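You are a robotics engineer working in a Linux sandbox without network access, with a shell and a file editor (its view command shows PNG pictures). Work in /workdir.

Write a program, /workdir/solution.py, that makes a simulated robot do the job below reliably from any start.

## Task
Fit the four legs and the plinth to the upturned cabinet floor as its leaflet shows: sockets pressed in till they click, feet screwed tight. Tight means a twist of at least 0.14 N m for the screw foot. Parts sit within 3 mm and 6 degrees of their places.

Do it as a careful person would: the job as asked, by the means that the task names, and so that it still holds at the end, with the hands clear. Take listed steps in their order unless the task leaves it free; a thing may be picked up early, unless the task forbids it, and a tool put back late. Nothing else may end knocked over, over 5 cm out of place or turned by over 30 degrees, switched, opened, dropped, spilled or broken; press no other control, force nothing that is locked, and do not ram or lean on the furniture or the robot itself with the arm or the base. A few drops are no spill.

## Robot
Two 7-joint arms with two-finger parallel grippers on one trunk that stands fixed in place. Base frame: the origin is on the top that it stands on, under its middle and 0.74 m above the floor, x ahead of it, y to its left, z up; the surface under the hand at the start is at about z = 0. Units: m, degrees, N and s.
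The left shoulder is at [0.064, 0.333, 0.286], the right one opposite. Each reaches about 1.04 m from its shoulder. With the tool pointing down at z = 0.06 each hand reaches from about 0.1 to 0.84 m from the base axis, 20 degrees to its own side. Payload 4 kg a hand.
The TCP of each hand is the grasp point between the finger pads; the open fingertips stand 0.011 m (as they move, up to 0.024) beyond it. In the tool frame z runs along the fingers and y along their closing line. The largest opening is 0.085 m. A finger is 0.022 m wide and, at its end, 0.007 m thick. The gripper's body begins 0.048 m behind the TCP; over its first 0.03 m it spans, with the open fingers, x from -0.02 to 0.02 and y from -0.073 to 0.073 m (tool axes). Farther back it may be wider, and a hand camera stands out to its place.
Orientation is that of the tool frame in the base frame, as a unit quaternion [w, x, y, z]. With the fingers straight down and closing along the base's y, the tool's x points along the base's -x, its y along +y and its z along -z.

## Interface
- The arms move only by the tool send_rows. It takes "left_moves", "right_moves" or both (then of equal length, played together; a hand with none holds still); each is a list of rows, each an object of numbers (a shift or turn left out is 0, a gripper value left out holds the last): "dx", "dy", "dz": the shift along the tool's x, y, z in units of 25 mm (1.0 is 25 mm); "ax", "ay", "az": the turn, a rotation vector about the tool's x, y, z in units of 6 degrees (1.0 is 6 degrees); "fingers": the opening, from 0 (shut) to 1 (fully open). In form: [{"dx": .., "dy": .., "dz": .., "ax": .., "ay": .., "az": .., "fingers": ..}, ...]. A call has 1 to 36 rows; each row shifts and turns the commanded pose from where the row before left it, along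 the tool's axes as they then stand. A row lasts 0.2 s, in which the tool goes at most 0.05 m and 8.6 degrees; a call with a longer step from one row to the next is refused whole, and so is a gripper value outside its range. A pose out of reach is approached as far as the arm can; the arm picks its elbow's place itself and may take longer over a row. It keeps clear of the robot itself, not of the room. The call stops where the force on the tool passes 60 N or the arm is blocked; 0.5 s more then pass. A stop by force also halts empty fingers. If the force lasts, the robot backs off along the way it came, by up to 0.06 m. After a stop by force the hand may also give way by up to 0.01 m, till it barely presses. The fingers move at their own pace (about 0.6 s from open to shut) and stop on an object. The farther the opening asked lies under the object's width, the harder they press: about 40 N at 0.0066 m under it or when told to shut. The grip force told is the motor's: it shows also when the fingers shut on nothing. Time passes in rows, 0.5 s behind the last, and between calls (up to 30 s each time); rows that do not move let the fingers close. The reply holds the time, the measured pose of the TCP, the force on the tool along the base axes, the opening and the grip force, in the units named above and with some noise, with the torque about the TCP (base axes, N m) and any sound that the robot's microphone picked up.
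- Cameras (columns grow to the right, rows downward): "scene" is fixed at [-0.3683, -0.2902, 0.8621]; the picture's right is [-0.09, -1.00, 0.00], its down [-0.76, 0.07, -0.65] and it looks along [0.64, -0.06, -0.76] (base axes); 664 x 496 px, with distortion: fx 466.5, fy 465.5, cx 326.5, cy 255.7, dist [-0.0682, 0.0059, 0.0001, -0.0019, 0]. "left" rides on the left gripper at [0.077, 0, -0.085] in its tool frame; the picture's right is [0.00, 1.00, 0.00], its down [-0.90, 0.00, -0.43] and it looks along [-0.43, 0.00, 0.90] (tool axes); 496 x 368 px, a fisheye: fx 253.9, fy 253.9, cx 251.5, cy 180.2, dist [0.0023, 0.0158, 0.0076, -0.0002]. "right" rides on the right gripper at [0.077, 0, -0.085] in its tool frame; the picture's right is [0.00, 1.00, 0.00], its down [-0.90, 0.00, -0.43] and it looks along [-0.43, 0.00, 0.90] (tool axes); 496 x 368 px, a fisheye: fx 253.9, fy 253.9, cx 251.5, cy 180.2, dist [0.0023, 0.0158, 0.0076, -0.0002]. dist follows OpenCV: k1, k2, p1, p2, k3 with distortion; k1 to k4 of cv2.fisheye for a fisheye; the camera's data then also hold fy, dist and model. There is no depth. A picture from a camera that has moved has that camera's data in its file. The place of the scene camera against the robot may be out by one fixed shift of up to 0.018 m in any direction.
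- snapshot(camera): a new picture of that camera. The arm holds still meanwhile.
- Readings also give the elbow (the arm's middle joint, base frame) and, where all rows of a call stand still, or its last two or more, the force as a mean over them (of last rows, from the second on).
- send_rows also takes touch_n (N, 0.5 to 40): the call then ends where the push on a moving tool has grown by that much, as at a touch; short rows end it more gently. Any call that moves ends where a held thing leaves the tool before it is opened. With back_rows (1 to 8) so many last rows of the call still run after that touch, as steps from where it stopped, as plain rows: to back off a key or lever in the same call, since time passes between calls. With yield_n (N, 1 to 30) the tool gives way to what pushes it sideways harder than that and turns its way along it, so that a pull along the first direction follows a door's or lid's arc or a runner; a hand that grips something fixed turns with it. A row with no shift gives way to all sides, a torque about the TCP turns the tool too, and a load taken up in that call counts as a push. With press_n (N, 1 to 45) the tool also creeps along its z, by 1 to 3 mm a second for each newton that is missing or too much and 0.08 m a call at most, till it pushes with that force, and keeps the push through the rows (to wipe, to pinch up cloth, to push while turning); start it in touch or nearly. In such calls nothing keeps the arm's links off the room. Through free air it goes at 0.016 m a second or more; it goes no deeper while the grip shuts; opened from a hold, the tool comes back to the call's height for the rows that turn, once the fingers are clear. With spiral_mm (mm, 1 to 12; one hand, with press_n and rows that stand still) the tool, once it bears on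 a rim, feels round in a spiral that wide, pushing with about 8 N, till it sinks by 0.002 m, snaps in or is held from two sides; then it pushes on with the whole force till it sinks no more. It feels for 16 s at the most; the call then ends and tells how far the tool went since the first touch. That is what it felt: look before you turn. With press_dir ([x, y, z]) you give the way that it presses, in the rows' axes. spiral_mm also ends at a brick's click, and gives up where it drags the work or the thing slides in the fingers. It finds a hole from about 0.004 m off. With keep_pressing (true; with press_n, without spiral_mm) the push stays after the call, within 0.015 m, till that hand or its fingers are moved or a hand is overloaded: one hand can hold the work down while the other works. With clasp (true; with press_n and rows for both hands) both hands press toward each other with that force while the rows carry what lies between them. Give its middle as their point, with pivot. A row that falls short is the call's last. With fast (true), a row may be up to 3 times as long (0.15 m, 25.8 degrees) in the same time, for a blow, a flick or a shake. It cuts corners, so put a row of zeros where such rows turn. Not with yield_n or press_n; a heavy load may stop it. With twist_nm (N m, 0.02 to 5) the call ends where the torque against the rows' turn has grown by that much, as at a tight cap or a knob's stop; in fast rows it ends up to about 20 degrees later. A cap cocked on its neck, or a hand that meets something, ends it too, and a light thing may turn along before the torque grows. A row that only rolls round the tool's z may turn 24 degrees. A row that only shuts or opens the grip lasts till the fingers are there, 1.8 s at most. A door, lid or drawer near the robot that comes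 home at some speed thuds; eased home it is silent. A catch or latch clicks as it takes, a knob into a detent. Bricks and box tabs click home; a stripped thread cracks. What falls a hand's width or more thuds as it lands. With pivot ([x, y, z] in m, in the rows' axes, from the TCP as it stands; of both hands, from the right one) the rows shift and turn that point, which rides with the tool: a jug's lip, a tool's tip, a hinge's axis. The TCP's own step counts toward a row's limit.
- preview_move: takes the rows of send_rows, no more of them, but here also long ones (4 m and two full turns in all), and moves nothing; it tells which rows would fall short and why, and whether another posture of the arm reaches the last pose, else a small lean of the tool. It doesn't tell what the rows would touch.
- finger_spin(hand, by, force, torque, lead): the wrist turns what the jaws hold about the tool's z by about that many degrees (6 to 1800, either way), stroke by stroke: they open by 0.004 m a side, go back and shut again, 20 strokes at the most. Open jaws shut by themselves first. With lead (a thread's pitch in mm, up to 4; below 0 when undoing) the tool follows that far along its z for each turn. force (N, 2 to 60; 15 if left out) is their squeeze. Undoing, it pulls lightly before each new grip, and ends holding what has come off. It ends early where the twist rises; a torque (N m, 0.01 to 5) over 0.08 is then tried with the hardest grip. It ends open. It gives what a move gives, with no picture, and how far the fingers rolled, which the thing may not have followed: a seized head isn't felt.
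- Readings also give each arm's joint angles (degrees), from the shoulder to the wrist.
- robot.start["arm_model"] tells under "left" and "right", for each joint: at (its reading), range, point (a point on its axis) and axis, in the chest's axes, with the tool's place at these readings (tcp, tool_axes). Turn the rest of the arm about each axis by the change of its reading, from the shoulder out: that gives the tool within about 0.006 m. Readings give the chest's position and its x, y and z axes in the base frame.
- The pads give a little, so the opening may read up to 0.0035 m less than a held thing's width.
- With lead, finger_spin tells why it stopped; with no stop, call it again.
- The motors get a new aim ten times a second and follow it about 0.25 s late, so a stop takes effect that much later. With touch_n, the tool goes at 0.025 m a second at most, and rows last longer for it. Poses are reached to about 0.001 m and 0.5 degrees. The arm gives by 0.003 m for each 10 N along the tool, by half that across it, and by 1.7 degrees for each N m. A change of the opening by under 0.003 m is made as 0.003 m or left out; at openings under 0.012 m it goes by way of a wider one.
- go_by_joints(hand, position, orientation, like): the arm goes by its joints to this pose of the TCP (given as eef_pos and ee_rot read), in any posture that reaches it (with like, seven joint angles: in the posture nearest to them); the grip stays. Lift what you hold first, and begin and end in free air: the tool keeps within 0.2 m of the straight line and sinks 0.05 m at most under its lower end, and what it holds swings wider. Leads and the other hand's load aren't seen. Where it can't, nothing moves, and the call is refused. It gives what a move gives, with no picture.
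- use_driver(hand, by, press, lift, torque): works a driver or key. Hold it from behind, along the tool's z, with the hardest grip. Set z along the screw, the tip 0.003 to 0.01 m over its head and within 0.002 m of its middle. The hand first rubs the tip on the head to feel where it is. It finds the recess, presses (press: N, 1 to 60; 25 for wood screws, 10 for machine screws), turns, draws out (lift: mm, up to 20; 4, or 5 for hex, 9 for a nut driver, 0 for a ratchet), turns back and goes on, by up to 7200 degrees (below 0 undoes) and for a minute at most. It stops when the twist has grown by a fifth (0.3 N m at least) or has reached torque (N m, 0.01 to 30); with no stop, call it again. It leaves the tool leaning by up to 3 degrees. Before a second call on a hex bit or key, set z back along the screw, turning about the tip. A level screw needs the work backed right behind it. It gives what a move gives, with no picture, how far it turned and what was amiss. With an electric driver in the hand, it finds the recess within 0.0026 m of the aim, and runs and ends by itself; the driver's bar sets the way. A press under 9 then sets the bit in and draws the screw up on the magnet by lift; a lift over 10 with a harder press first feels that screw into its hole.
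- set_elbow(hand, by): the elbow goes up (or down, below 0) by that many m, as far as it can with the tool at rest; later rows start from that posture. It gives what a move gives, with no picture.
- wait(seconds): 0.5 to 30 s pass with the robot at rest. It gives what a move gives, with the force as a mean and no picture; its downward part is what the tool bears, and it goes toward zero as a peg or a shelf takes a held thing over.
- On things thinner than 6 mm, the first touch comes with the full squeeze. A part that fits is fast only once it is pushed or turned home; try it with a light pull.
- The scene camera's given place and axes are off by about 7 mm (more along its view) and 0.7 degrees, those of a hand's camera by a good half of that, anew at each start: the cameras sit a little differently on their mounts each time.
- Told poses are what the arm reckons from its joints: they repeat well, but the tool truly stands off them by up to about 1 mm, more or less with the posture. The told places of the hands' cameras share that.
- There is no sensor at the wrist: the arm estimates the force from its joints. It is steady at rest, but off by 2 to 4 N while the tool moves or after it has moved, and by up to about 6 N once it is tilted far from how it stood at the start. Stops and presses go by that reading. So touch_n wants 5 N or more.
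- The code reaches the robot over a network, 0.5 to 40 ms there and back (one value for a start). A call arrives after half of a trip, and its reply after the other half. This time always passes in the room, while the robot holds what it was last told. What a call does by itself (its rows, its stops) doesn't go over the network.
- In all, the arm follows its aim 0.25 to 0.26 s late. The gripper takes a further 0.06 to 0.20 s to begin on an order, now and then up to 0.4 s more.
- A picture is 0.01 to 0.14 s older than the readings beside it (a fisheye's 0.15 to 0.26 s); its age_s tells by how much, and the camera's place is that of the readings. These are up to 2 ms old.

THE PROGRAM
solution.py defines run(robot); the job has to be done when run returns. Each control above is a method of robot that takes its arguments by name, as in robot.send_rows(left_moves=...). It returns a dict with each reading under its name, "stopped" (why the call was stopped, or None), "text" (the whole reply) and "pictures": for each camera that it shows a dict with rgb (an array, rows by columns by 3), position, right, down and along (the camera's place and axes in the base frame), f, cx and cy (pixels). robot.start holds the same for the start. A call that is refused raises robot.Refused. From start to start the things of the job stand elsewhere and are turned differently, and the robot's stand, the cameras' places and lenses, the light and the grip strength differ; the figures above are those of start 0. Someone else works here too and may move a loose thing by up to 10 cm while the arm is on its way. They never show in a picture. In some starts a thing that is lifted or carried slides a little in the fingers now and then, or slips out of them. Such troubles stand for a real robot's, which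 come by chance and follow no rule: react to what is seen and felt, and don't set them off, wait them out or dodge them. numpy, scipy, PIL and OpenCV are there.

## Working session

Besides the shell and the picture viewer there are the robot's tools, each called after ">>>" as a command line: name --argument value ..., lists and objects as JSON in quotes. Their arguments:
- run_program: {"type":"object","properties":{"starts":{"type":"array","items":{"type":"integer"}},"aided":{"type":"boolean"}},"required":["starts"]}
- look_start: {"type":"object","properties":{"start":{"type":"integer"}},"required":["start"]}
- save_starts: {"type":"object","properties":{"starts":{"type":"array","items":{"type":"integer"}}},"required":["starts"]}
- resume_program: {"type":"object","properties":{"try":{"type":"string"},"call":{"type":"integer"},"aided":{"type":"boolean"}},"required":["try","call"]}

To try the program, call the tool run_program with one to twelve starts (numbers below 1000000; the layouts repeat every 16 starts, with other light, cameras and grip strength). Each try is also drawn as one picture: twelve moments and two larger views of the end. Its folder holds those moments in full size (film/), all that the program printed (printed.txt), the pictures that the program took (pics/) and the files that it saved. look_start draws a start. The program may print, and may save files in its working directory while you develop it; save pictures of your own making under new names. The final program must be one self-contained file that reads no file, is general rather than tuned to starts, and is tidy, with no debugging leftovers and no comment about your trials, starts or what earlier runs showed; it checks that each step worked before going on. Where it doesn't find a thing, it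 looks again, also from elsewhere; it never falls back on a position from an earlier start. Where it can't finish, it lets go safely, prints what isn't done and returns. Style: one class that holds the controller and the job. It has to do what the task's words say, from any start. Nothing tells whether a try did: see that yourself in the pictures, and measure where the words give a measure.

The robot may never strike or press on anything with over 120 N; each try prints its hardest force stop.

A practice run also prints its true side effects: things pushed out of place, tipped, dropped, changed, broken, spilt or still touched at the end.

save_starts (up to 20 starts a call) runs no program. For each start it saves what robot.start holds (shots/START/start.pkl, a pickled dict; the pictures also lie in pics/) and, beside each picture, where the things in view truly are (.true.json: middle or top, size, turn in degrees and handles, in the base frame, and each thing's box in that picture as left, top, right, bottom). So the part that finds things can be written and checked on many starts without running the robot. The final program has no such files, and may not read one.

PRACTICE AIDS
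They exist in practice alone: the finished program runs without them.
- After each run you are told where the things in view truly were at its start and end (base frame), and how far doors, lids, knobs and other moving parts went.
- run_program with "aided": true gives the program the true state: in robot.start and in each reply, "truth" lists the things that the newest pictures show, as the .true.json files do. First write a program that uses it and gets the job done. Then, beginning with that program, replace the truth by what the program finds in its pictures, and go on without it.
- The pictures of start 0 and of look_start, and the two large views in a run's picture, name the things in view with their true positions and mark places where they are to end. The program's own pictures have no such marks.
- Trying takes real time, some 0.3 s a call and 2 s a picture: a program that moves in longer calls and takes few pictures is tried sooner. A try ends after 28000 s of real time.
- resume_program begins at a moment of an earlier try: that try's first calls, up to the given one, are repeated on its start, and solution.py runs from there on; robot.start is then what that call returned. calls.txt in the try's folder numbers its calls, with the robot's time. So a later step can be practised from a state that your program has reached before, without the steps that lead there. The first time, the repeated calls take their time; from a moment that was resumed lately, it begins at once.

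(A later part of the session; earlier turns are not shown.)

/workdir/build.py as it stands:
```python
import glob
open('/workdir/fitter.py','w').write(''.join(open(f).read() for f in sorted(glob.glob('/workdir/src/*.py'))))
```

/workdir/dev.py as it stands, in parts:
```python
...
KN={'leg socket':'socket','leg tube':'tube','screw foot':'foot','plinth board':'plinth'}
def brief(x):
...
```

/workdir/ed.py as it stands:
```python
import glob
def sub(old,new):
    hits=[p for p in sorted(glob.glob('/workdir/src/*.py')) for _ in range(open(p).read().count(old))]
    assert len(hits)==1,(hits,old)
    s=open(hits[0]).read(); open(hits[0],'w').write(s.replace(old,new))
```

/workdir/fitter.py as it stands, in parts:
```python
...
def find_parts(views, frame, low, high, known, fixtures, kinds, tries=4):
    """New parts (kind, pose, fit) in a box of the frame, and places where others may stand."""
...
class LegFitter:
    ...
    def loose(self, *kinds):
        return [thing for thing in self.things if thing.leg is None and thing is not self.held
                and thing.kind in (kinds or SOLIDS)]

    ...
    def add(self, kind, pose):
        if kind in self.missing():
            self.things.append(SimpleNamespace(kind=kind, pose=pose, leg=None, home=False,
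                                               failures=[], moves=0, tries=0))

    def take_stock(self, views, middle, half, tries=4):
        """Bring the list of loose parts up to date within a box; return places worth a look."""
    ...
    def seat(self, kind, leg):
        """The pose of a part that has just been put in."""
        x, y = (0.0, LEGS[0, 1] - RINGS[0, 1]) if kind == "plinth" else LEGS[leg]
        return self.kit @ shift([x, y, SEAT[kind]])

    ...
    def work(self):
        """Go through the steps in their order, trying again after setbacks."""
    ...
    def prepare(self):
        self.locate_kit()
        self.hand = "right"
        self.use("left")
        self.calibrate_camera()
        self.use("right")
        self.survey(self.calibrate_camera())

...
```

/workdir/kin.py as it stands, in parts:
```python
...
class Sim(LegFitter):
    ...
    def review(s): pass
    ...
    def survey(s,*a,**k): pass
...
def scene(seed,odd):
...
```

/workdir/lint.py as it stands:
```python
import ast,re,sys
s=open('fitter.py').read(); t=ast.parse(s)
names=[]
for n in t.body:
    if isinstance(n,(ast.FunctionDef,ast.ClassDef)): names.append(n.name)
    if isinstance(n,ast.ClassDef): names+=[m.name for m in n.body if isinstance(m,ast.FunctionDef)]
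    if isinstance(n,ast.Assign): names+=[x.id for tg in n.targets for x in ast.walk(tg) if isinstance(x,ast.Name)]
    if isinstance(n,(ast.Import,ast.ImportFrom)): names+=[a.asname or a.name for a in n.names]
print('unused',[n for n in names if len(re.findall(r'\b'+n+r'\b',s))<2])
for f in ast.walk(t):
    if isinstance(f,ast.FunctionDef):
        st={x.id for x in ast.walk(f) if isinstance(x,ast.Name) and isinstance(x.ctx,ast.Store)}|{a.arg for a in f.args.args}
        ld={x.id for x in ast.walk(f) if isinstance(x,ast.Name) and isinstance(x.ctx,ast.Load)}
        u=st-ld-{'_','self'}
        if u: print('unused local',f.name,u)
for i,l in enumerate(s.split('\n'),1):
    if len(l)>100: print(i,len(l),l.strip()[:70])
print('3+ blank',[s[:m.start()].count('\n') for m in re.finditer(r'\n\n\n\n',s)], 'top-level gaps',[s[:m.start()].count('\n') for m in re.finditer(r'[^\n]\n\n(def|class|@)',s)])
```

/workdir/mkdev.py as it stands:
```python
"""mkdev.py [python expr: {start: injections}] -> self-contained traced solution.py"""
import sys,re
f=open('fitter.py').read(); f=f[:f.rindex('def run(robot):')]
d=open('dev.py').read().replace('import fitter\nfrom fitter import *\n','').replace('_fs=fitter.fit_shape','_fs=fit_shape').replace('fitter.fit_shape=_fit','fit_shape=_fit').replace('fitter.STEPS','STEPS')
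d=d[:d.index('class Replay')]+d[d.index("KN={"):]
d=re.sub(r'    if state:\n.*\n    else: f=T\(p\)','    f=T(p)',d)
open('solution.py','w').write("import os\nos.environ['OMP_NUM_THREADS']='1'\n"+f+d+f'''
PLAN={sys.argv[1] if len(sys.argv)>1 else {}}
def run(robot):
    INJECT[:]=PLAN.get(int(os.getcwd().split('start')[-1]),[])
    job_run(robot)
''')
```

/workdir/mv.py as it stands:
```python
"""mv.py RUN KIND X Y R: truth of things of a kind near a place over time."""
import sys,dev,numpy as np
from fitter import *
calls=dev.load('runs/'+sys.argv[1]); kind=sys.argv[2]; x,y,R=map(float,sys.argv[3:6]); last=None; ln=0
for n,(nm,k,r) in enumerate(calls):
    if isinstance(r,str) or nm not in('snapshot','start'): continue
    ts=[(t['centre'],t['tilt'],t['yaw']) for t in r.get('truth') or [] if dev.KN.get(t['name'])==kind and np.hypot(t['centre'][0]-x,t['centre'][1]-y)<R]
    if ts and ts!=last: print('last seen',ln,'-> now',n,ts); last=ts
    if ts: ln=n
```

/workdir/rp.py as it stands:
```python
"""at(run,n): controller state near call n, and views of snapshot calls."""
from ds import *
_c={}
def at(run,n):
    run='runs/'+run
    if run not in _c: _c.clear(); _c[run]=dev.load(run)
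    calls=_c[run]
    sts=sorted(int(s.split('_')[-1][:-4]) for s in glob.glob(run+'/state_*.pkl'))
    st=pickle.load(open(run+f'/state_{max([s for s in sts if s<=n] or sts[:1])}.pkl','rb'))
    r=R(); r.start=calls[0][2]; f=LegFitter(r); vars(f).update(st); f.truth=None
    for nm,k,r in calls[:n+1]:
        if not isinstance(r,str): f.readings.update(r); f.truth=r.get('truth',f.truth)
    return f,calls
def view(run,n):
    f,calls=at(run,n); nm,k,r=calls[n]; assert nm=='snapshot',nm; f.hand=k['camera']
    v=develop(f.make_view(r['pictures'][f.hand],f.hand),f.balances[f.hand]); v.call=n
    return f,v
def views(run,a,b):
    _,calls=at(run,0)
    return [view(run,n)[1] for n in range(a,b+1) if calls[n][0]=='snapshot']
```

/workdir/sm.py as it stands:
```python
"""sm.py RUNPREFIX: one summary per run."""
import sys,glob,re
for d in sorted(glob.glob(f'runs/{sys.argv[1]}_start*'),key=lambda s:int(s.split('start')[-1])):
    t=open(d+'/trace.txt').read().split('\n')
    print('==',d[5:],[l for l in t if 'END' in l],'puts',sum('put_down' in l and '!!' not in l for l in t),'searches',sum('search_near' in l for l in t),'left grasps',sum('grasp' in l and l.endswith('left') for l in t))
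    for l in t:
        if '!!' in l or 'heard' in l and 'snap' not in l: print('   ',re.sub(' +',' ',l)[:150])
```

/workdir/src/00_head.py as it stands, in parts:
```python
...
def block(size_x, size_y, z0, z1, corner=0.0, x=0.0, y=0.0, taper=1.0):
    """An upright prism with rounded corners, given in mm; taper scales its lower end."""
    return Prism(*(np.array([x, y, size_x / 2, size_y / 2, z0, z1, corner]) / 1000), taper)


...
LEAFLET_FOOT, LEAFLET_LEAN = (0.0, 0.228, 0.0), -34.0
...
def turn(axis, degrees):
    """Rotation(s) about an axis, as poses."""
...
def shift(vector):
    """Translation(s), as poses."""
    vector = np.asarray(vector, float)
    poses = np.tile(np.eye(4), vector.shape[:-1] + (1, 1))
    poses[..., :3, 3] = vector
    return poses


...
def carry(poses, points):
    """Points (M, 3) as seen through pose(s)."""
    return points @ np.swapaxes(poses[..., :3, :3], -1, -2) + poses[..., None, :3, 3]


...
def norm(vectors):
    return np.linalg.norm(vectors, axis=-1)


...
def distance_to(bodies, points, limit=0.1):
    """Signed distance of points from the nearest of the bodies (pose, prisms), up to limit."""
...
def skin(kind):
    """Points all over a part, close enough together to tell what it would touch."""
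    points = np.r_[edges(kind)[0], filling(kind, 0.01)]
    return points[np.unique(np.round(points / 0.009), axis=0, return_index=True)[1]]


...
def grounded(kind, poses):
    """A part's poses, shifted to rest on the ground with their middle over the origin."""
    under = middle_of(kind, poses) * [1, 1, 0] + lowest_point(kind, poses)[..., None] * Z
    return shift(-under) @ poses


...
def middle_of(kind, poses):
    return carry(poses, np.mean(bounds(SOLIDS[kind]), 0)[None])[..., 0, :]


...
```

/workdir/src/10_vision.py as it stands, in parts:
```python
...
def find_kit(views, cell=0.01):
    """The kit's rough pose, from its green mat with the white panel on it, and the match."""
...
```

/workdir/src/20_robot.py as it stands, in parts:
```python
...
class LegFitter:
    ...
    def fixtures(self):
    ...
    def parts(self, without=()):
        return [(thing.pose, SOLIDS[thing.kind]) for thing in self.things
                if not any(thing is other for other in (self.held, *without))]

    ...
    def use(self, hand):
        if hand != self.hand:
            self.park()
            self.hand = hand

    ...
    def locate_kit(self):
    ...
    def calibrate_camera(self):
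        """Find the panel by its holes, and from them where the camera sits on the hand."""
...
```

```bash
cd /workdir; python3 - <<'E'
from ed import sub
sub('''LEAFLET_FOOT, LEAFLET_LEAN = (0.0, 0.228, 0.0), -34.0
''','''LEAFLET_FOOT, LEAFLET_LEAN = (0.0, 0.228, 0.0), -34.0
# The leaflet's drawings look like parts, so none are sought in the room that it takes up.
LEAFLET_ROOM = (block(560, 300, 0, 115, y=378),)
''')
sub('''        high[1] = min(high[1], LEAFLET_FOOT[1] + 0.02)
''','')
sub('''        found, suspects = find_parts(views, self.kit, low, high, self.parts(), self.fixtures(),
                                     kinds, tries)
        for kind, pose, _ in sorted(found, key=lambda part: -part[2]):
            self.add(kind, pose)
''','''        barred = [(self.kit, LEAFLET_ROOM)]
        found, suspects = find_parts(views, self.kit, low, high, self.parts(),
                                     self.fixtures() + barred, kinds, tries)
        for kind, pose, _ in sorted(found, key=lambda part: -part[2]):
            if distance_to(barred, middle_of(kind, pose)) > 0:
                self.add(kind, pose)
''')
sub("np.arange(-0.3, 0.17, 0.03)","np.arange(-0.21, 0.17, 0.03)")
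sub('''        costs = 80 * abs(reach - 0.42) + 150 * (0.12 - room)
''','''        costs = 80 * abs(reach - 0.42) + 150 * (0.12 - room) + 12 * (grid[:, 2] == 0)
''')
sub('"""Flat, empty places for a part to rest, and a cost for each."""','"""Flat, empty places for a part to rest, best on the mat, and a cost for each."""')
E
python3 build.py; cat > t34.py <<'E'
from rp import *
import sys,time
for run in sys.argv[1:]:
    tr=open(f'runs/{run}/trace.txt').read().split('\n'); n=int([l for l in tr if 'take_stock' in l][0].split('#')[1].split()[0])
    f,calls=at(run,n); old=f.things
    V=[view(run,i)[1] for i in range(n+1) if calls[i][0]=='snapshot' and calls[i][1]['camera']=='right']
    T={}
    for nm,k,r in calls[:n+1]:
        if not isinstance(r,str):
            for t in r.get('truth',[]):
                if t['name'] in KN: T[(t['name'],tuple(np.round(t['centre'],2)))]=t
    f.things=[]; t0=time.time()
    sus=f.take_stock(V,carry(f.kit,np.array([[0,-.08,0]]))[0],np.array([.66,.32]))
    bad=[dev.brief(t) for t in f.things if min(norm(middle_of(t.kind,t.pose)-u['centre']) for u in T.values() if KN[u['name']]==t.kind)>.006]
    lost=[(u['name'],u['centre'],u['tilt']) for u in T.values() if min([norm(middle_of(t.kind,t.pose)-u['centre']) for t in f.things])>.012]
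    print(run,len(f.things),'false',bad,'lost',lost,'suspects',np.round(sus,2).tolist(),round(time.time()-t0))
E
export OMP_NUM_THREADS=1; python3 t34.py 021_start111 & python3 t34.py 021_start116; wait
```

```text
021_start116 13 false [] lost [] suspects [] 31
021_start111 13 false [] lost [] suspects [] 31
```

```bash
cd /workdir; python3 - <<'E'
from ed import sub
sub('''            self.kit, match = find_kit(views)
            if match > 0.5:
                return
''','''            kit, match = find_kit(views)
            if match > 0.5:
                return kit
''')
sub('''    def locate_kit(self):
''','''    def locate_kit(self):
        """Raise both hands over all that stands on the table; return the kit's rough pose."""
''')
sub('''        facing = turn(Z, np.degrees(np.arctan2(outward[1], outward[0])))
''','''        facing = turn(Z, np.degrees(np.arctan2(outward[1], outward[0])) + self.random.normal(0, 5))
''')
sub('''        self.locate_kit()
        self.hand = "right"
        self.use("left")
        self.calibrate_camera()
        self.use("right")
        self.survey(self.calibrate_camera())
''','''        """Find the kit, calibrate both hands' cameras on it and find the parts."""
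        if self.kit is None:
            self.kit = self.locate_kit()
        views = []
        for hand in ("left", "right"):
            if hand not in self.balances:
                self.use(hand)
                views = self.calibrate_camera()
        self.survey(views)
''')
sub('''                if step is None:
                    return self.review()
''','''                if not self.things:
                    self.prepare()
                if step is None:
                    return self.review()
''')
sub('''            self.prepare()
            self.work()
''','''            self.work()
''')
E
python3 build.py; python3 lint.py; cat > t35.py <<'E'
from kin import *
import io,contextlib
for seed,(u,v,h,roll) in list(enumerate([(.08,.17,0,-31),(-.09,.2,180,-31),(0,.15,0,-31),(.05,.19,180,0),(0,.012,0,0),(0,.17,0,-158),(0.05,0.0,5,-31),(0,-.2,0,-31)]))[int(sys.argv[1])::2]:
    f=scene(seed+40,0); pl=f.things[0]
    for k in('socket','tube'):
        for leg,t in enumerate(f.loose(k)): t.leg,t.home,t.pose=leg,True,f.seat(k,leg)
    P=f.kit@shift([u,v,0])@turn(Z,h)@grounded('plinth',turn(X,roll))
    while distance_to(f.fixtures()[1:3],carry(P,skin('plinth'))).min()<0: P=shift(.001*Z)@P
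    pl.pose=P; out=io.StringIO(); res='ok'
    with contextlib.redirect_stdout(out):
        try: f.work()
        except Setback as e: res=f'FAIL {e}'
    print((u,v,h,roll),res,' '.join(f.log[:-8]),flush=True)
E
export OMP_NUM_THREADS=1; python3 t35.py 0 & python3 t35.py 1; wait
```

```text
unused ['__init__']
3+ blank [] top-level gaps []
(-0.09, 0.2, 180, -31) ok pl31
(0.08, 0.17, 0, -31) ok pl31 noview
(0.05, 0.19, 180, 0) ok pl0
(0, 0.17, 0, -158) FAIL there is no way to take hold of a plinth 
(0, 0.15, 0, -31) ok pl31 noview
(0, -0.2, 0, -31) ok pl31 noview
(0, 0.012, 0, 0) ok pl0 put pl0 noview
(0.05, 0.0, 5, -31) ok pl31 put pl0 noview
```

```bash
cd /workdir; python3 build.py; python3 lint.py; python3 mkdev.py "{122:[('tube',2,'go_by_joints',1,.9)],123:[('socket',3,'rows',2,1)],124:[('foot',2,'go_by_joints',1,1)],125:[('plinth',1,'rows',2,1)],126:[('plinth',1,'rows',2,.5)],127:[('tube',4,'touch',1,1)],128:[('socket',2,'touch',1,1)],129:[('foot',3,'touch',1,1)],130:[('plinth',1,'go_by_joints',1,.25)],131:[('socket',4,'go_by_joints',1,.8)],132:[('foot',1,'rows',2,1)],133:[('tube',3,'rows',2,1)]}"; python3 -c "import ast;ast.parse(open('solution.py').read())"; tail -5 solution.py | cut -c1-120
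```

```text
unused ['__init__']
3+ blank [] top-level gaps []

PLAN={122:[('tube',2,'go_by_joints',1,.9)],123:[('socket',3,'rows',2,1)],124:[('foot',2,'go_by_joints',1,1)],125:[('plin
def run(robot):
    INJECT[:]=PLAN.get(int(os.getcwd().split('start')[-1]),[])
    job_run(robot)
```

>>> run_program --starts '[122,123,124,125,126,127,128,129,130,131,132,133]' --aided true

```text
start 122: the program ran to its end; ended at 1360 s after 638 calls; force stops 0; side effects: none; picture: runs/022_start122/film.png
truly, at the start (base frame, m): leg tube middle [0.279, -0.038, 0.052], turned -75.0 degrees; leg tube middle [0.687, -0.708, 0.052], turned 87.0 degrees; leg tube middle [0.003, -0.145, 0.016], turned -48.0 degrees; leg tube middle [0.583, -0.715, 0.043], turned -5.0 degrees; plinth board middle [0.571, -0.193, 0.047], turned -45.0 degrees; leg socket middle [0.143, -0.255, 0.019], turned 26.0 degrees; leg socket middle [0.446, -0.527, 0.019], turned -43.0 degrees; leg socket middle [0.105, -0.163, 0.019], turned -114.0 degrees; leg socket middle [0.621, -0.649, 0.024], turned -48.0 degrees; screw foot middle [0.249, -0.181, 0.033], turned 161.0 degrees; screw foot middle [0.622, -0.488, 0.035], turned -45.0 degrees; screw foot middle [0.361, -0.073, 0.033], turned 28.0 degrees; screw foot middle [0.718, -0.588, 0.033], turned -133.0 degrees; cabinet floor panel middle [0.453, -0.311, 0.018], turned -45.0 degrees; leg leaflet middle [0.678, -0.086, 0.133], turned -45.0 degrees; leg kit board middle [0.484, -0.279, 0.018], turned -45.0 degrees
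truly, at the end (base frame, m): leg tube middle [0.516, -0.439, 0.078], turned -137.0 degrees; leg tube middle [0.407, -0.166, 0.078], turned -137.0 degrees; leg tube middle [0.598, -0.357, 0.078], turned -137.0 degrees; leg tube middle [0.326, -0.247, 0.078], turned 43.0 degrees; plinth board middle [0.41, -0.354, 0.065], turned -45.0 degrees; leg socket middle [0.598, -0.357, 0.036], turned -45.0 degrees; leg socket middle [0.326, -0.247, 0.036], turned -45.0 degrees; leg socket middle [0.516, -0.439, 0.036], turned 135.0 degrees; leg socket middle [0.407, -0.166, 0.036], turned -45.0 degrees; screw foot middle [0.407, -0.166, 0.12], turned 143.0 degrees; screw foot middle [0.326, -0.247, 0.12], turned -51.0 degrees; screw foot middle [0.516, -0.439, 0.12], turned -32.0 degrees; screw foot middle [0.598, -0.357, 0.12], turned -161.0 degrees; cabinet floor panel middle [0.453, -0.311, 0.018], turned -45.0 degrees; leg kit board middle [0.485, -0.279, 0.018], turned -45.0 degrees
Trying again, as a move was stopped: the held thing left the tool

start 123: the program ran to its end; ended at 1626 s after 801 calls; force stops 0; side effects: none; picture: runs/022_start123/film.png
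truly, at the start (base frame, m): leg tube middle [0.291, -0.045, 0.052], turned -143.0 degrees; leg tube middle [0.611, -0.778, 0.016], turned -46.0 degrees; leg tube middle [0.213, -0.025, 0.052], turned -61.0 degrees; leg tube middle [0.702, -0.646, 0.052], turned -45.0 degrees; plinth board middle [0.535, -0.228, 0.047], turned -45.0 degrees; leg socket middle [-0.015, -0.165, 0.019], turned -2.0 degrees; leg socket middle [0.489, -0.628, 0.019], turned -75.0 degrees; leg socket middle [0.121, 0.036, 0.019], turned -75.0 degrees; leg socket middle [0.573, -0.705, 0.019], turned -20.0 degrees; screw foot middle [0.219, -0.379, 0.024], turned -76.0 degrees; screw foot middle [0.587, -0.523, 0.035], turned -45.0 degrees; screw foot middle [0.26, -0.129, 0.033], turned -57.0 degrees; screw foot middle [0.648, -0.585, 0.035], turned -45.0 degrees; leg leaflet middle [0.643, -0.121, 0.133], turned -45.0 degrees; cabinet floor panel middle [0.417, -0.346, 0.018], turned -45.0 degrees; leg kit board middle [0.449, -0.315, 0.018], turned -45.0 degrees
truly, at the end (base frame, m): leg tube middle [0.481, -0.474, 0.078], turned 133.0 degrees; leg tube middle [0.563, -0.392, 0.078], turned -137.0 degrees; leg tube middle [0.371, -0.201, 0.078], turned -47.0 degrees; leg tube middle [0.29, -0.282, 0.078], turned -47.0 degrees; plinth board middle [0.374, -0.389, 0.065], turned -45.0 degrees; leg socket middle [0.371, -0.201, 0.036], turned -45.0 degrees; leg socket middle [0.481, -0.474, 0.036], turned -45.0 degrees; leg socket middle [0.29, -0.282, 0.036], turned -45.0 degrees; leg socket middle [0.563, -0.392, 0.036], turned 135.0 degrees; screw foot middle [0.563, -0.392, 0.12], turned -13.0 degrees; screw foot middle [0.29, -0.282, 0.12], turned -22.0 degrees; screw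 foot middle [0.481, -0.474, 0.12], turned -130.0 degrees; screw foot middle [0.371, -0.201, 0.12], turned -33.0 degrees; cabinet floor panel middle [0.418, -0.346, 0.018], turned -45.0 degrees; leg kit board middle [0.449, -0.315, 0.018], turned -45.0 degrees
Trying again, as the socket is not between the fingers
Trying again, as the tube is not between the fingers

start 124: the program ran to its end; ended at 1484 s after 696 calls; force stops 0; side effects: none; picture: runs/022_start124/film.png
truly, at the start (base frame, m): leg tube middle [0.305, -0.081, 0.052], turned -56.0 degrees; leg tube middle [0.522, -0.764, 0.043], turned -44.0 degrees; leg tube middle [0.098, -0.131, 0.052], turned -99.0 degrees; leg tube middle [0.77, -0.748, 0.016], turned 60.0 degrees; plinth board middle [0.552, -0.246, 0.047], turned -45.0 degrees; leg socket middle [0.011, -0.196, 0.019], turned 44.0 degrees; leg socket middle [0.435, -0.619, 0.019], turned -138.0 degrees; leg socket middle [0.189, -0.361, 0.019], turned -156.0 degrees; leg socket middle [0.555, -0.691, 0.019], turned -45.0 degrees; screw foot middle [0.279, -0.163, 0.033], turned -149.0 degrees; screw foot middle [0.587, -0.523, 0.035], turned -45.0 degrees; screw foot middle [0.226, -0.034, 0.033], turned 86.0 degrees; screw foot middle [0.658, -0.633, 0.033], turned -20.0 degrees; cabinet floor panel middle [0.417, -0.347, 0.018], turned -45.0 degrees; leg kit board middle [0.449, -0.315, 0.018], turned -45.0 degrees; leg leaflet middle [0.643, -0.121, 0.133], turned -45.0 degrees
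truly, at the end (base frame, m): leg tube middle [0.481, -0.474, 0.078], turned -47.0 degrees; leg tube middle [0.291, -0.283, 0.078], turned -47.0 degrees; leg tube middle [0.372, -0.202, 0.078], turned -136.0 degrees; leg tube middle [0.562, -0.393, 0.078], turned 43.0 degrees; plinth board middle [0.375, -0.389, 0.065], turned -45.0 degrees; leg socket middle [0.563, -0.393, 0.036], turned -45.0 degrees; leg socket middle [0.291, -0.283, 0.036], turned 135.0 degrees; leg socket middle [0.372, -0.202, 0.036], turned -45.0 degrees; leg socket middle [0.481, -0.474, 0.036], turned -45.0 degrees; screw foot middle [0.562, -0.393, 0.12], turned -38.0 degrees; screw foot middle [0.291, -0.283, 0.12], turned -5.0 degrees; screw foot middle [0.372, -0.201, 0.12], turned 56.0 degrees; screw foot middle [0.481, -0.474, 0.12], turned -18.0 degrees; cabinet floor panel middle [0.418, -0.347, 0.018], turned -45.0 degrees; leg kit board middle [0.449, -0.315, 0.018], turned -45.0 degrees
Trying again, as a move was stopped: the held thing left the tool

start 125: the program ran to its end; ended at 865 s after 581 calls; force stops 0; side effects: none; picture: runs/022_start125/film.png
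truly, at the start (base frame, m): leg tube middle [0.213, -0.141, 0.052], turned -157.0 degrees; leg tube middle [0.703, -0.802, 0.016], turned 35.0 degrees; leg tube middle [0.182, -0.072, 0.052], turned -152.0 degrees; leg tube middle [0.567, -0.81, 0.043], turned -146.0 degrees; plinth board middle [0.535, -0.229, 0.047], turned -45.0 degrees; leg socket middle [0.05, -0.204, 0.019], turned 141.0 degrees; leg socket middle [0.423, -0.606, 0.019], turned 74.0 degrees; leg socket middle [0.255, -0.035, 0.028], turned 53.0 degrees; leg socket middle [0.609, -0.662, 0.03], turned 21.0 degrees; screw foot middle [0.314, -0.113, 0.033], turned -4.0 degrees; screw foot middle [0.587, -0.523, 0.035], turned -45.0 degrees; screw foot middle [0.152, -0.009, 0.033], turned 122.0 degrees; screw foot middle [0.648, -0.585, 0.035], turned -45.0 degrees; leg leaflet middle [0.649, -0.124, 0.133], turned -44.0 degrees; cabinet floor panel middle [0.417, -0.347, 0.018], turned -45.0 degrees; leg kit board middle [0.449, -0.315, 0.018], turned -45.0 degrees
truly, at the end (base frame, m): leg tube middle [0.482, -0.474, 0.078], turned 135.0 degrees; leg tube middle [0.564, -0.392, 0.078], turned -45.0 degrees; leg tube middle [0.372, -0.202, 0.078], turned -135.0 degrees; leg tube middle [0.291, -0.283, 0.078], turned -137.0 degrees; plinth board middle [0.546, -0.219, 0.032], turned -45.0 degrees; leg socket middle [0.563, -0.392, 0.036], turned 135.0 degrees; leg socket middle [0.482, -0.474, 0.036], turned 135.0 degrees; leg socket middle [0.291, -0.283, 0.036], turned 135.0 degrees; leg socket middle [0.372, -0.202, 0.036], turned 135.0 degrees; screw foot middle [0.312, -0.028, 0.033], turned 14.0 degrees; screw foot middle [0.587, -0.523, 0.035], turned -45.0 degrees; screw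 foot middle [0.152, -0.009, 0.033], turned 122.0 degrees; screw foot middle [0.648, -0.585, 0.035], turned -45.0 degrees; cabinet floor panel middle [0.418, -0.346, 0.018], turned -45.0 degrees; leg kit board middle [0.449, -0.315, 0.018], turned -45.0 degrees
Trying again, as the tube is not where it was
Trying again, as the plinth is not between the fingers
Trying again, as there is no way to take hold of a plinth
Trying again, as there is no way to take hold of a plinth
Trying again, as there is no way to take hold of a plinth
Trying again, as there is no way to take hold of a plinth
Trying again, as there is no way to take hold of a plinth
Trying again, as there is no way to take hold of a plinth
Trying again, as there is no way to take hold of a plinth
Trying again, as there is no way to take hold of a plinth
Giving up, as there is no way to take hold of a plinth
Not done: 1 x plinth
Not done: 4 x foot

start 126: the program ran to its end; ended at 717 s after 490 calls; force stops 0; side effects: none; picture: runs/022_start126/film.png
truly, at the start (base frame, m): leg tube middle [0.189, -0.279, 0.052], turned 44.0 degrees; leg tube middle [0.538, -0.749, 0.043], turned 133.0 degrees; leg tube middle [0.139, -0.459, 0.043], turned 22.0 degrees; leg tube middle [0.676, -0.605, 0.052], turned -134.0 degrees; plinth board middle [0.535, -0.229, 0.047], turned -45.0 degrees; leg socket middle [0.098, -0.243, 0.019], turned -132.0 degrees; leg socket middle [0.364, -0.554, 0.019], turned 178.0 degrees; leg socket middle [0.011, -0.18, 0.019], turned -148.0 degrees; leg socket middle [0.625, -0.631, 0.028], turned 139.0 degrees; screw foot middle [0.316, -0.097, 0.033], turned 69.0 degrees; screw foot middle [0.587, -0.523, 0.035], turned -45.0 degrees; screw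 foot middle [0.175, -0.192, 0.033], turned -16.0 degrees; screw foot middle [0.668, -0.764, 0.018], turned 74.0 degrees; leg leaflet middle [0.643, -0.121, 0.133], turned -45.0 degrees; cabinet floor panel middle [0.417, -0.347, 0.018], turned -45.0 degrees; leg kit board middle [0.449, -0.315, 0.018], turned -45.0 degrees
truly, at the end (base frame, m): leg tube middle [0.482, -0.474, 0.078], turned 45.0 degrees; leg tube middle [0.372, -0.202, 0.078], turned 135.0 degrees; leg tube middle [0.563, -0.393, 0.078], turned 45.0 degrees; leg tube middle [0.291, -0.283, 0.078], turned -136.0 degrees; plinth board middle [0.545, -0.219, 0.032], turned -45.0 degrees; leg socket middle [0.563, -0.393, 0.036], turned 135.0 degrees; leg socket middle [0.291, -0.283, 0.036], turned 135.0 degrees; leg socket middle [0.372, -0.202, 0.036], turned 135.0 degrees; leg socket middle [0.481, -0.474, 0.036], turned 135.0 degrees; screw foot middle [0.249, 0.036, 0.033], turned 92.0 degrees; screw foot middle [0.587, -0.523, 0.035], turned -45.0 degrees; screw foot middle [0.175, -0.192, 0.033], turned -16.0 degrees; screw foot middle [0.668, -0.764, 0.018], turned 74.0 degrees; cabinet floor panel middle [0.418, -0.347, 0.018], turned -45.0 degrees; leg kit board middle [0.449, -0.315, 0.018], turned -45.0 degrees
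Trying again, as the plinth is not between the fingers
Trying again, as there is no way to take hold of a plinth
Trying again, as there is no way to take hold of a plinth
Trying again, as there is no way to take hold of a plinth
Trying again, as there is no way to take hold of a plinth
Trying again, as there is no way to take hold of a plinth
Trying again, as there is no way to take hold of a plinth
Trying again, as there is no way to take hold of a plinth
Trying again, as there is no way to take hold of a plinth
Giving up, as there is no way to take hold of a plinth
Not done: 1 x plinth
Not done: 4 x foot

start 127: the program ran to its end; ended at 1492 s after 699 calls; force stops 0; side effects: none; picture: runs/022_start127/film.png
truly, at the start (base frame, m): leg tube middle [0.283, -0.132, 0.052], turned -68.0 degrees; leg tube middle [0.517, -0.743, 0.043], turned -84.0 degrees; leg tube middle [0.778, -0.734, 0.016], turned 46.0 degrees; plinth board middle [0.535, -0.229, 0.047], turned -45.0 degrees; leg socket middle [0.276, -0.028, 0.028], turned 11.0 degrees; leg socket middle [0.401, -0.574, 0.019], turned 90.0 degrees; leg socket middle [0.128, -0.116, 0.028], turned -74.0 degrees; leg socket middle [0.59, -0.643, 0.03], turned -45.0 degrees; screw foot middle [0.127, -0.256, 0.021], turned -111.0 degrees; screw foot middle [0.601, -0.781, 0.024], turned -72.0 degrees; screw foot middle [0.04, -0.23, 0.024], turned -57.0 degrees; screw foot middle [0.648, -0.585, 0.035], turned -45.0 degrees; leg leaflet middle [0.643, -0.121, 0.133], turned -45.0 degrees; cabinet floor panel middle [0.417, -0.347, 0.018], turned -45.0 degrees; leg kit board middle [0.449, -0.315, 0.018], turned -45.0 degrees
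truly, at the end (base frame, m): leg tube middle [0.482, -0.474, 0.078], turned -137.0 degrees; leg tube middle [0.291, -0.282, 0.078], turned -47.0 degrees; leg tube middle [0.372, -0.201, 0.078], turned -47.0 degrees; leg tube middle [0.563, -0.392, 0.078], turned -47.0 degrees; plinth board middle [0.375, -0.389, 0.065], turned -45.0 degrees; leg socket middle [0.482, -0.474, 0.036], turned -45.0 degrees; leg socket middle [0.372, -0.201, 0.036], turned -45.0 degrees; leg socket middle [0.291, -0.282, 0.036], turned -45.0 degrees; leg socket middle [0.563, -0.392, 0.036], turned -45.0 degrees; screw foot middle [0.563, -0.392, 0.12], turned -16.0 degrees; screw foot middle [0.482, -0.474, 0.12], turned 14.0 degrees; screw foot middle [0.372, -0.201, 0.12], turned -151.0 degrees; screw foot middle [0.291, -0.282, 0.12], turned -19.0 degrees; cabinet floor panel middle [0.418, -0.346, 0.018], turned -45.0 degrees; leg kit board middle [0.449, -0.315, 0.018], turned -45.0 degrees
Trying again, as something has come near the foot

start 128: the program ran to its end; ended at 1399 s after 654 calls; force stops 0; side effects: none; picture: runs/022_start128/film.png
truly, at the start (base frame, m): leg tube middle [0.087, 0.048, 0.043], turned -23.0 degrees; leg tube middle [0.649, -0.699, 0.052], turned -45.0 degrees; leg tube middle [0.207, -0.192, 0.052], turned -145.0 degrees; leg tube middle [0.549, -0.719, 0.043], turned 134.0 degrees; plinth board middle [0.535, -0.228, 0.047], turned -45.0 degrees; leg socket middle [-0.028, -0.146, 0.019], turned 53.0 degrees; leg socket middle [0.455, -0.643, 0.019], turned -70.0 degrees; leg socket middle [0.109, -0.116, 0.031], turned -85.0 degrees; leg socket middle [0.614, -0.757, 0.019], turned -161.0 degrees; screw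 foot middle [0.14, -0.267, 0.024], turned 50.0 degrees; screw foot middle [0.587, -0.523, 0.035], turned -45.0 degrees; screw foot middle [0.298, -0.064, 0.033], turned -125.0 degrees; screw foot middle [0.674, -0.622, 0.031], turned 157.0 degrees; leg leaflet middle [0.643, -0.121, 0.133], turned -45.0 degrees; cabinet floor panel middle [0.417, -0.346, 0.018], turned -45.0 degrees; leg kit board middle [0.449, -0.315, 0.018], turned -45.0 degrees
truly, at the end (base frame, m): leg tube middle [0.563, -0.392, 0.078], turned -47.0 degrees; leg tube middle [0.372, -0.201, 0.078], turned -47.0 degrees; leg tube middle [0.482, -0.474, 0.078], turned -137.0 degrees; leg tube middle [0.291, -0.283, 0.078], turned 133.0 degrees; plinth board middle [0.375, -0.389, 0.065], turned -45.0 degrees; leg socket middle [0.563, -0.392, 0.036], turned -45.0 degrees; leg socket middle [0.482, -0.474, 0.036], turned -45.0 degrees; leg socket middle [0.291, -0.283, 0.036], turned 135.0 degrees; leg socket middle [0.372, -0.201, 0.036], turned 135.0 degrees; screw foot middle [0.563, -0.392, 0.12], turned 75.0 degrees; screw foot middle [0.291, -0.283, 0.12], turned -23.0 degrees; screw foot middle [0.482, -0.474, 0.12], turned 126.0 degrees; screw foot middle [0.372, -0.201, 0.12], turned -116.0 degrees; cabinet floor panel middle [0.418, -0.346, 0.018], turned -45.0 degrees; leg kit board middle [0.449, -0.315, 0.018], turned -45.0 degrees
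Trying again, as the socket is not between the fingers

start 129: the program ran to its end; ended at 1353 s after 709 calls; force stops 0; side effects: none; picture: runs/022_start129/film.png
truly, at the start (base frame, m): leg tube middle [0.263, -0.057, 0.052], turned 134.0 degrees; leg tube middle [0.667, -0.732, 0.052], turned -86.0 degrees; leg tube middle [0.116, 0.057, 0.043], turned -11.0 degrees; leg tube middle [0.702, -0.646, 0.052], turned -45.0 degrees; plinth board middle [0.535, -0.229, 0.047], turned -45.0 degrees; leg socket middle [0.072, -0.124, 0.032], turned 128.0 degrees; leg socket middle [0.516, -0.706, 0.019], turned 66.0 degrees; leg socket middle [0.195, 0.011, 0.028], turned -143.0 degrees; leg socket middle [0.582, -0.772, 0.019], turned -37.0 degrees; screw foot middle [0.045, -0.214, 0.024], turned -98.0 degrees; screw foot middle [0.587, -0.523, 0.035], turned -45.0 degrees; screw foot middle [0.175, -0.354, 0.024], turned -44.0 degrees; screw foot middle [0.648, -0.585, 0.035], turned -45.0 degrees; leg leaflet middle [0.643, -0.121, 0.133], turned -45.0 degrees; cabinet floor panel middle [0.417, -0.347, 0.018], turned -45.0 degrees; leg kit board middle [0.449, -0.315, 0.018], turned -45.0 degrees
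truly, at the end (base frame, m): leg tube middle [0.482, -0.473, 0.078], turned 133.0 degrees; leg tube middle [0.372, -0.201, 0.078], turned -47.0 degrees; leg tube middle [0.563, -0.392, 0.078], turned -136.0 degrees; leg tube middle [0.29, -0.282, 0.078], turned -47.0 degrees; plinth board middle [0.375, -0.389, 0.065], turned -45.0 degrees; leg socket middle [0.563, -0.392, 0.036], turned 135.0 degrees; leg socket middle [0.482, -0.473, 0.036], turned 135.0 degrees; leg socket middle [0.29, -0.282, 0.036], turned 135.0 degrees; leg socket middle [0.372, -0.201, 0.036], turned -45.0 degrees; screw foot middle [0.372, -0.201, 0.12], turned -172.0 degrees; screw foot middle [0.29, -0.282, 0.12], turned 15.0 degrees; screw foot middle [0.282, -0.102, 0.033], turned 156.0 degrees; screw foot middle [0.482, -0.473, 0.12], turned -81.0 degrees; cabinet floor panel middle [0.418, -0.346, 0.018], turned -45.0 degrees; leg kit board middle [0.449, -0.315, 0.018], turned -45.0 degrees
Trying again, as the foot is not between the fingers
Trying again, as there is no way to take hold of a foot
Trying again, as there is no way to take hold of a foot
Trying again, as there is no way to take hold of a foot
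Trying again, as there is no way to take hold of a foot
Trying again, as there is no way to take hold of a foot
Taking another way, as go_by_joints was refused: it found no way there; nothing moved
Trying again, as there is no way to take hold of a foot
Trying again, as there is no way to take hold of a foot
Trying again, as there is no way to take hold of a foot
Trying again, as there is no way to take hold of a foot
Giving up, as there is no way to take hold of a foot
Not done: 1 x foot

start 130: the program ran to its end; ended at 696 s after 483 calls; force stops 0; side effects: none; picture: runs/022_start130/film.png
truly, at the start (base frame, m): leg tube middle [0.167, -0.021, 0.052], turned -32.0 degrees; leg tube middle [0.687, -0.712, 0.052], turned 138.0 degrees; leg tube middle [0.22, -0.118, 0.052], turned 118.0 degrees; leg tube middle [0.578, -0.808, 0.043], turned -34.0 degrees; plinth board middle [0.535, -0.229, 0.047], turned -45.0 degrees; leg socket middle [0.262, -0.034, 0.028], turned 71.0 degrees; leg socket middle [0.433, -0.602, 0.019], turned -173.0 degrees; leg socket middle [0.02, -0.21, 0.019], turned 26.0 degrees; leg socket middle [0.556, -0.709, 0.019], turned 7.0 degrees; screw foot middle [0.141, -0.267, 0.024], turned -6.0 degrees; screw foot middle [0.587, -0.523, 0.035], turned -45.0 degrees; screw foot middle [0.285, -0.15, 0.027], turned -163.0 degrees; screw foot middle [0.684, -0.61, 0.033], turned 13.0 degrees; cabinet floor panel middle [0.417, -0.347, 0.018], turned -45.0 degrees; leg leaflet middle [0.643, -0.121, 0.133], turned -45.0 degrees; leg kit board middle [0.449, -0.315, 0.018], turned -45.0 degrees
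truly, at the end (base frame, m): leg tube middle [0.482, -0.474, 0.078], turned -134.0 degrees; leg tube middle [0.563, -0.393, 0.078], turned 134.0 degrees; leg tube middle [0.291, -0.282, 0.078], turned 45.0 degrees; leg tube middle [0.373, -0.202, 0.078], turned -45.0 degrees; plinth board middle [0.534, -0.234, 0.033], turned -45.0 degrees; leg socket middle [0.291, -0.283, 0.036], turned -45.0 degrees; leg socket middle [0.482, -0.474, 0.036], turned 135.0 degrees; leg socket middle [0.563, -0.393, 0.036], turned 135.0 degrees; leg socket middle [0.372, -0.202, 0.036], turned 135.0 degrees; screw foot middle [0.141, -0.267, 0.024], turned -6.0 degrees; screw foot middle [0.587, -0.523, 0.035], turned -45.0 degrees; screw foot middle [0.248, 0.036, 0.033], turned -165.0 degrees; screw foot middle [0.685, -0.61, 0.033], turned 13.0 degrees; cabinet floor panel middle [0.418, -0.346, 0.018], turned -45.0 degrees; leg kit board middle [0.449, -0.315, 0.018], turned -45.0 degrees
Trying again, as a move was stopped: the held thing left the tool
Trying again, as there is no way to take hold of a plinth
Trying again, as there is no way to take hold of a plinth
Trying again, as there is no way to take hold of a plinth
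Trying again, as there is no way to take hold of a plinth
Trying again, as there is no way to take hold of a plinth
Trying again, as there is no way to take hold of a plinth
Trying again, as there is no way to take hold of a plinth
Trying again, as there is no way to take hold of a plinth
Giving up, as there is no way to take hold of a plinth
Not done: 1 x plinth
Not done: 4 x foot

start 131: the program ran to its end; ended at 1470 s after 691 calls; force stops 1, the hardest at 60 N; side effects: none; picture: runs/022_start131/film.png
truly, at the start (base frame, m): leg tube middle [0.198, -0.4, 0.043], turned -124.0 degrees; leg tube middle [0.591, -0.786, 0.043], turned 100.0 degrees; leg tube middle [0.259, -0.125, 0.052], turned 90.0 degrees; leg tube middle [0.702, -0.646, 0.052], turned -45.0 degrees; plinth board middle [0.535, -0.229, 0.047], turned -45.0 degrees; leg socket middle [0.272, -0.019, 0.028], turned -37.0 degrees; leg socket middle [0.427, -0.618, 0.019], turned 102.0 degrees; leg socket middle [0.135, -0.243, 0.024], turned -107.0 degrees; leg socket middle [0.59, -0.643, 0.03], turned -45.0 degrees; screw foot middle [0.035, -0.209, 0.024], turned 158.0 degrees; screw foot middle [0.587, -0.523, 0.035], turned -45.0 degrees; screw foot middle [0.333, -0.081, 0.033], turned -146.0 degrees; screw foot middle [0.648, -0.585, 0.035], turned -45.0 degrees; leg leaflet middle [0.643, -0.121, 0.133], turned -45.0 degrees; leg kit board middle [0.449, -0.315, 0.018], turned -45.0 degrees; cabinet floor panel middle [0.417, -0.347, 0.018], turned -45.0 degrees
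truly, at the end (base frame, m): leg tube middle [0.291, -0.283, 0.078], turned -137.0 degrees; leg tube middle [0.372, -0.201, 0.078], turned -137.0 degrees; leg tube middle [0.481, -0.474, 0.078], turned 43.0 degrees; leg tube middle [0.563, -0.393, 0.078], turned 43.0 degrees; plinth board middle [0.375, -0.389, 0.065], turned -45.0 degrees; leg socket middle [0.291, -0.283, 0.036], turned -45.0 degrees; leg socket middle [0.481, -0.474, 0.036], turned 135.0 degrees; leg socket middle [0.563, -0.393, 0.036], turned -45.0 degrees; leg socket middle [0.372, -0.201, 0.036], turned 135.0 degrees; screw foot middle [0.563, -0.393, 0.12], turned 159.0 degrees; screw foot middle [0.291, -0.283, 0.12], turned -7.0 degrees; screw foot middle [0.481, -0.474, 0.12], turned 116.0 degrees; screw foot middle [0.372, -0.201, 0.12], turned -33.0 degrees; cabinet floor panel middle [0.418, -0.346, 0.018], turned -45.0 degrees; leg kit board middle [0.449, -0.315, 0.018], turned -45.0 degrees
Trying again, as the socket is not where it was
Trying again, as a move was stopped: the held thing left the tool

start 132: the program ran to its end; ended at 1440 s after 660 calls; force stops 0; side effects: none; picture: runs/022_start132/film.png
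truly, at the start (base frame, m): leg tube middle [0.173, -0.377, 0.043], turned -95.0 degrees; leg tube middle [0.662, -0.66, 0.052], turned -165.0 degrees; leg tube middle [0.3, -0.091, 0.052], turned 77.0 degrees; leg tube middle [0.718, -0.7, 0.043], turned 44.0 degrees; plinth board middle [0.535, -0.228, 0.047], turned -45.0 degrees; leg socket middle [0.09, -0.233, 0.019], turned 134.0 degrees; leg socket middle [0.467, -0.634, 0.019], turned 58.0 degrees; leg socket middle [0.145, -0.021, 0.028], turned 147.0 degrees; leg socket middle [0.556, -0.689, 0.019], turned -57.0 degrees; screw foot middle [0.218, -0.208, 0.033], turned 21.0 degrees; screw foot middle [0.587, -0.523, 0.035], turned -45.0 degrees; screw foot middle [0.03, -0.161, 0.024], turned 81.0 degrees; screw foot middle [0.602, -0.771, 0.024], turned -76.0 degrees; cabinet floor panel middle [0.417, -0.346, 0.018], turned -45.0 degrees; leg kit board middle [0.449, -0.315, 0.018], turned -45.0 degrees; leg leaflet middle [0.643, -0.121, 0.133], turned -45.0 degrees
truly, at the end (base frame, m): leg tube middle [0.563, -0.392, 0.078], turned -47.0 degrees; leg tube middle [0.291, -0.283, 0.078], turned -47.0 degrees; leg tube middle [0.482, -0.474, 0.078], turned -47.0 degrees; leg tube middle [0.372, -0.201, 0.078], turned 43.0 degrees; plinth board middle [0.375, -0.39, 0.065], turned -45.0 degrees; leg socket middle [0.563, -0.392, 0.036], turned 135.0 degrees; leg socket middle [0.482, -0.474, 0.036], turned 135.0 degrees; leg socket middle [0.291, -0.283, 0.036], turned -45.0 degrees; leg socket middle [0.372, -0.201, 0.036], turned -45.0 degrees; screw foot middle [0.372, -0.201, 0.12], turned 11.0 degrees; screw foot middle [0.291, -0.283, 0.12], turned 10.0 degrees; screw foot middle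 [0.563, -0.392, 0.12], turned 48.0 degrees; screw foot middle [0.482, -0.474, 0.12], turned -119.0 degrees; cabinet floor panel middle [0.418, -0.346, 0.018], turned -45.0 degrees; leg kit board middle [0.449, -0.315, 0.018], turned -45.0 degrees
Trying again, as the foot is not between the fingers

start 133: the program ran to its end; ended at 1585 s after 731 calls; force stops 0; side effects: none; picture: runs/022_start133/film.png
truly, at the start (base frame, m): leg tube middle [0.043, -0.229, 0.043], turned 164.0 degrees; leg tube middle [0.77, -0.725, 0.016], turned 41.0 degrees; leg tube middle [0.354, -0.059, 0.052], turned -131.0 degrees; leg tube middle [0.573, -0.695, 0.043], turned 93.0 degrees; plinth board middle [0.564, -0.195, 0.047], turned 135.0 degrees; leg socket middle [0.156, -0.242, 0.019], turned 66.0 degrees; leg socket middle [0.406, -0.498, 0.019], turned 175.0 degrees; leg socket middle [0.156, -0.138, 0.03], turned -45.0 degrees; leg socket middle [0.629, -0.641, 0.028], turned -9.0 degrees; screw foot middle [0.218, -0.305, 0.024], turned -26.0 degrees; screw foot middle [0.655, -0.75, 0.024], turned -107.0 degrees; screw foot middle [0.25, -0.112, 0.033], turned -115.0 degrees; screw foot middle [0.66, -0.518, 0.033], turned -116.0 degrees; leg leaflet middle [0.678, -0.086, 0.133], turned -45.0 degrees; cabinet floor panel middle [0.453, -0.311, 0.018], turned -45.0 degrees; leg kit board middle [0.484, -0.279, 0.018], turned -45.0 degrees
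truly, at the end (base frame, m): leg tube middle [0.598, -0.357, 0.078], turned -136.0 degrees; leg tube middle [0.407, -0.166, 0.078], turned 133.0 degrees; leg tube middle [0.517, -0.438, 0.078], turned -137.0 degrees; leg tube middle [0.326, -0.247, 0.078], turned 133.0 degrees; plinth board middle [0.41, -0.354, 0.065], turned -45.0 degrees; leg socket middle [0.598, -0.357, 0.036], turned -45.0 degrees; leg socket middle [0.326, -0.247, 0.036], turned -45.0 degrees; leg socket middle [0.407, -0.166, 0.036], turned -45.0 degrees; leg socket middle [0.517, -0.438, 0.036], turned -45.0 degrees; screw foot middle [0.407, -0.166, 0.12], turned -29.0 degrees; screw foot middle [0.598, -0.357, 0.12], turned -142.0 degrees; screw foot middle [0.517, -0.438, 0.12], turned 122.0 degrees; screw foot middle [0.326, -0.247, 0.12], turned -137.0 degrees; cabinet floor panel middle [0.453, -0.311, 0.018], turned -45.0 degrees; leg kit board middle [0.485, -0.279, 0.018], turned -45.0 degrees
Trying again, as the tube is not between the fingers
Trying again, as a move was stopped: stopped (right hand): the held thing left the tool; the commanded pose is now the measured one
```

```bash
cd /workdir
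python3 sm.py 022 | cut -c1-150 | awk '!/no way to take hold/ || c[$NF]++<1' | grep -v "^==.*puts 0 searches 0"; for r in 125 126 130; do python3 mv.py 022_start$r plinth .5 -.25 .3 | tail -1 | cut -c1-150; done; python3 mv.py 022_start129 foot .28 -.1 .05 | tail -2
```

```text
== 022_start122 [' 1360 #638  END wall 3148 cpu 87'] puts 0 searches 1 left grasps 0
     392 #259 !! INJECT drop ('tube', 2, 'go_by_joints', 1, 0.9) <[522.5, -341.8, 110.7] tilt0.5 yaw-129.2>
     396 #262 !! fit a move was stopped: the held thing left the tool q []
== 022_start123 [' 1626 #801  END wall 3542 cpu 102'] puts 2 searches 3 left grasps 0
     262 #161 !! INJECT drop ('socket', 3, 'rows', 2, 1) <[574.7, -697.3, 113.7] tilt23.9 yaw160.5>
     265 #164 !! fit the socket is not between the fingers q []
     734 #482 !! fit the tube is not between the fingers q []
== 022_start124 [' 1484 #696  END wall 3402 cpu 108'] puts 1 searches 2 left grasps 0
     890 #504 !! INJECT drop ('foot', 2, 'go_by_joints', 1, 1) <[395.4, -282.8, 202.1] tilt0.8 yaw-84.4>
     893 #507 !! fit a move was stopped: the held thing left the tool q []
== 022_start125 ['  865 #581  END wall 1870 cpu 83'] puts 3 searches 12 left grasps 0
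     524 #337 !! confirm the tube is not where it was q [0.01]
     658 #434 !! INJECT drop ('plinth', 1, 'rows', 2, 1) <[514.7, -250.2, 114.0] tilt0.8 yaw-44.9>
     661 #437 !! fit the plinth is not between the fingers q []
     713 #469 !! fit there is no way to take hold of a plinth q []
     732 #484 !! fit there is no way to take hold of a plinth q [0.7]
     750 #497 !! fit there is no way to take hold of a plinth q [0.74]
     770 #511 !! fit there is no way to take hold of a plinth q [0.78]
     787 #524 !! fit there is no way to take hold of a plinth q [0.73]
     807 #538 !! fit there is no way to take hold of a plinth q [0.76]
== 022_start126 ['  717 #490  END wall 1597 cpu 69'] puts 1 searches 9 left grasps 0
     517 #345 !! INJECT drop ('plinth', 1, 'rows', 2, 0.5) <[513.4, -250.3, 86.6] tilt0.4 yaw-45.5>
     520 #348 !! fit the plinth is not between the fingers q []
     589 #393 !! fit there is no way to take hold of a plinth q [0.79]
     606 #406 !! fit there is no way to take hold of a plinth q [0.77]
== 022_start127 [' 1492 #699  END wall 3346 cpu 96'] puts 2 searches 3 left grasps 0
     518 #319 !! INJECT drop ('tube', 4, 'touch', 1, 1) <[214.9, 61.9, 24.5] tilt90.0 yaw50.1>
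     1047 #543 !! confirm something has come near the foot q [0.71]
== 022_start128 [' 1399 #654  END wall 3172 cpu 89'] puts 1 searches 1 left grasps 0
     238 #135 !! INJECT drop ('socket', 2, 'touch', 1, 1) <[517.3, -508.7, 41.3] tilt0.2 yaw135.3>
     242 #138 !! fit the socket is not between the fingers q [0.59 0.5 0.62 0.62]
== 022_start129 [' 1353 #709  END wall 2883 cpu 107'] puts 0 searches 10 left grasps 0
     971 #516 !! INJECT drop ('foot', 3, 'touch', 1, 1) <[346.1, -158.6, 136.0] tilt0.4 yaw-45.0>
     974 #519 !! fit the foot is not between the fingers q [0.12 0.54 0.54 0.54]
     1188 #591 !! fit there is no way to take hold of a foot q [0.84]
     1204 #604 !! fit there is no way to take hold of a foot q [0.86]
     1221 #618 !! fit there is no way to take hold of a foot q [0.85]
     1268 #649 !! fit there is no way to take hold of a foot q [0.83]
== 022_start130 ['  696 #483  END wall 1545 cpu 76'] puts 1 searches 9 left grasps 0
     491 #340 !! INJECT drop ('plinth', 1, 'go_by_joints', 1, 0.25) <[495.3, -272.7, 133.2] tilt2.9 yaw-44.9>
     493 #343 !! fit a move was stopped: the held thing left the tool q []
     571 #390 !! fit there is no way to take hold of a plinth q [0.69]
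     639 #442 !! fit there is no way to take hold of a plinth q [0.68]
== 022_start131 [' 1470 #691  END wall 3372 cpu 102'] puts 3 searches 3 left grasps 0
     296 #185 !! confirm the socket is not where it was q [0.38]
     347 #212 !! INJECT drop ('socket', 4, 'go_by_joints', 1, 0.8) <[110.7, -136.5, 118.0] tilt16.5 yaw-145.8>
     350 #215 !! put_down a move was stopped: the held thing left the tool q []
== 022_start132 [' 1440 #660  END wall 3279 cpu 96'] puts 0 searches 1 left grasps 0
     634 #415 !! INJECT drop ('foot', 1, 'rows', 2, 1) <[587.1, -523.1, 112.2] tilt0.4 yaw-43.4>
     638 #418 !! fit the foot is not between the fingers q []
== 022_start133 [' 1585 #731  END wall 3506 cpu 107'] puts 2 searches 4 left grasps 0
     428 #282 !! INJECT drop ('tube', 3, 'rows', 2, 1) <[42.7, -229.5, 111.8] tilt0.2 yaw-16.1>
     431 #285 !! fit the tube is not between the fingers q []
     1178 #603 go_by_joints heard: thud | stopped (right hand): the held thing left the tool; the commanded pose is now the measured one z181.0
     1178 #603 !! fit a move was stopped: stopped (right hand): the held thing left the tool; the commanded pose is now the measured one q []
last seen 430 -> now 442 [([0.546, -0.219, 0.032], 37, -45.0)]
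last seen 341 -> now 353 [([0.545, -0.219, 0.032], 37, -45.0)]
last seen 335 -> now 348 [([0.534, -0.234, 0.033], 40, -45.0)]
last seen 0 -> now 524 [([0.282, -0.102, 0.033], 180, 156.0)]
```

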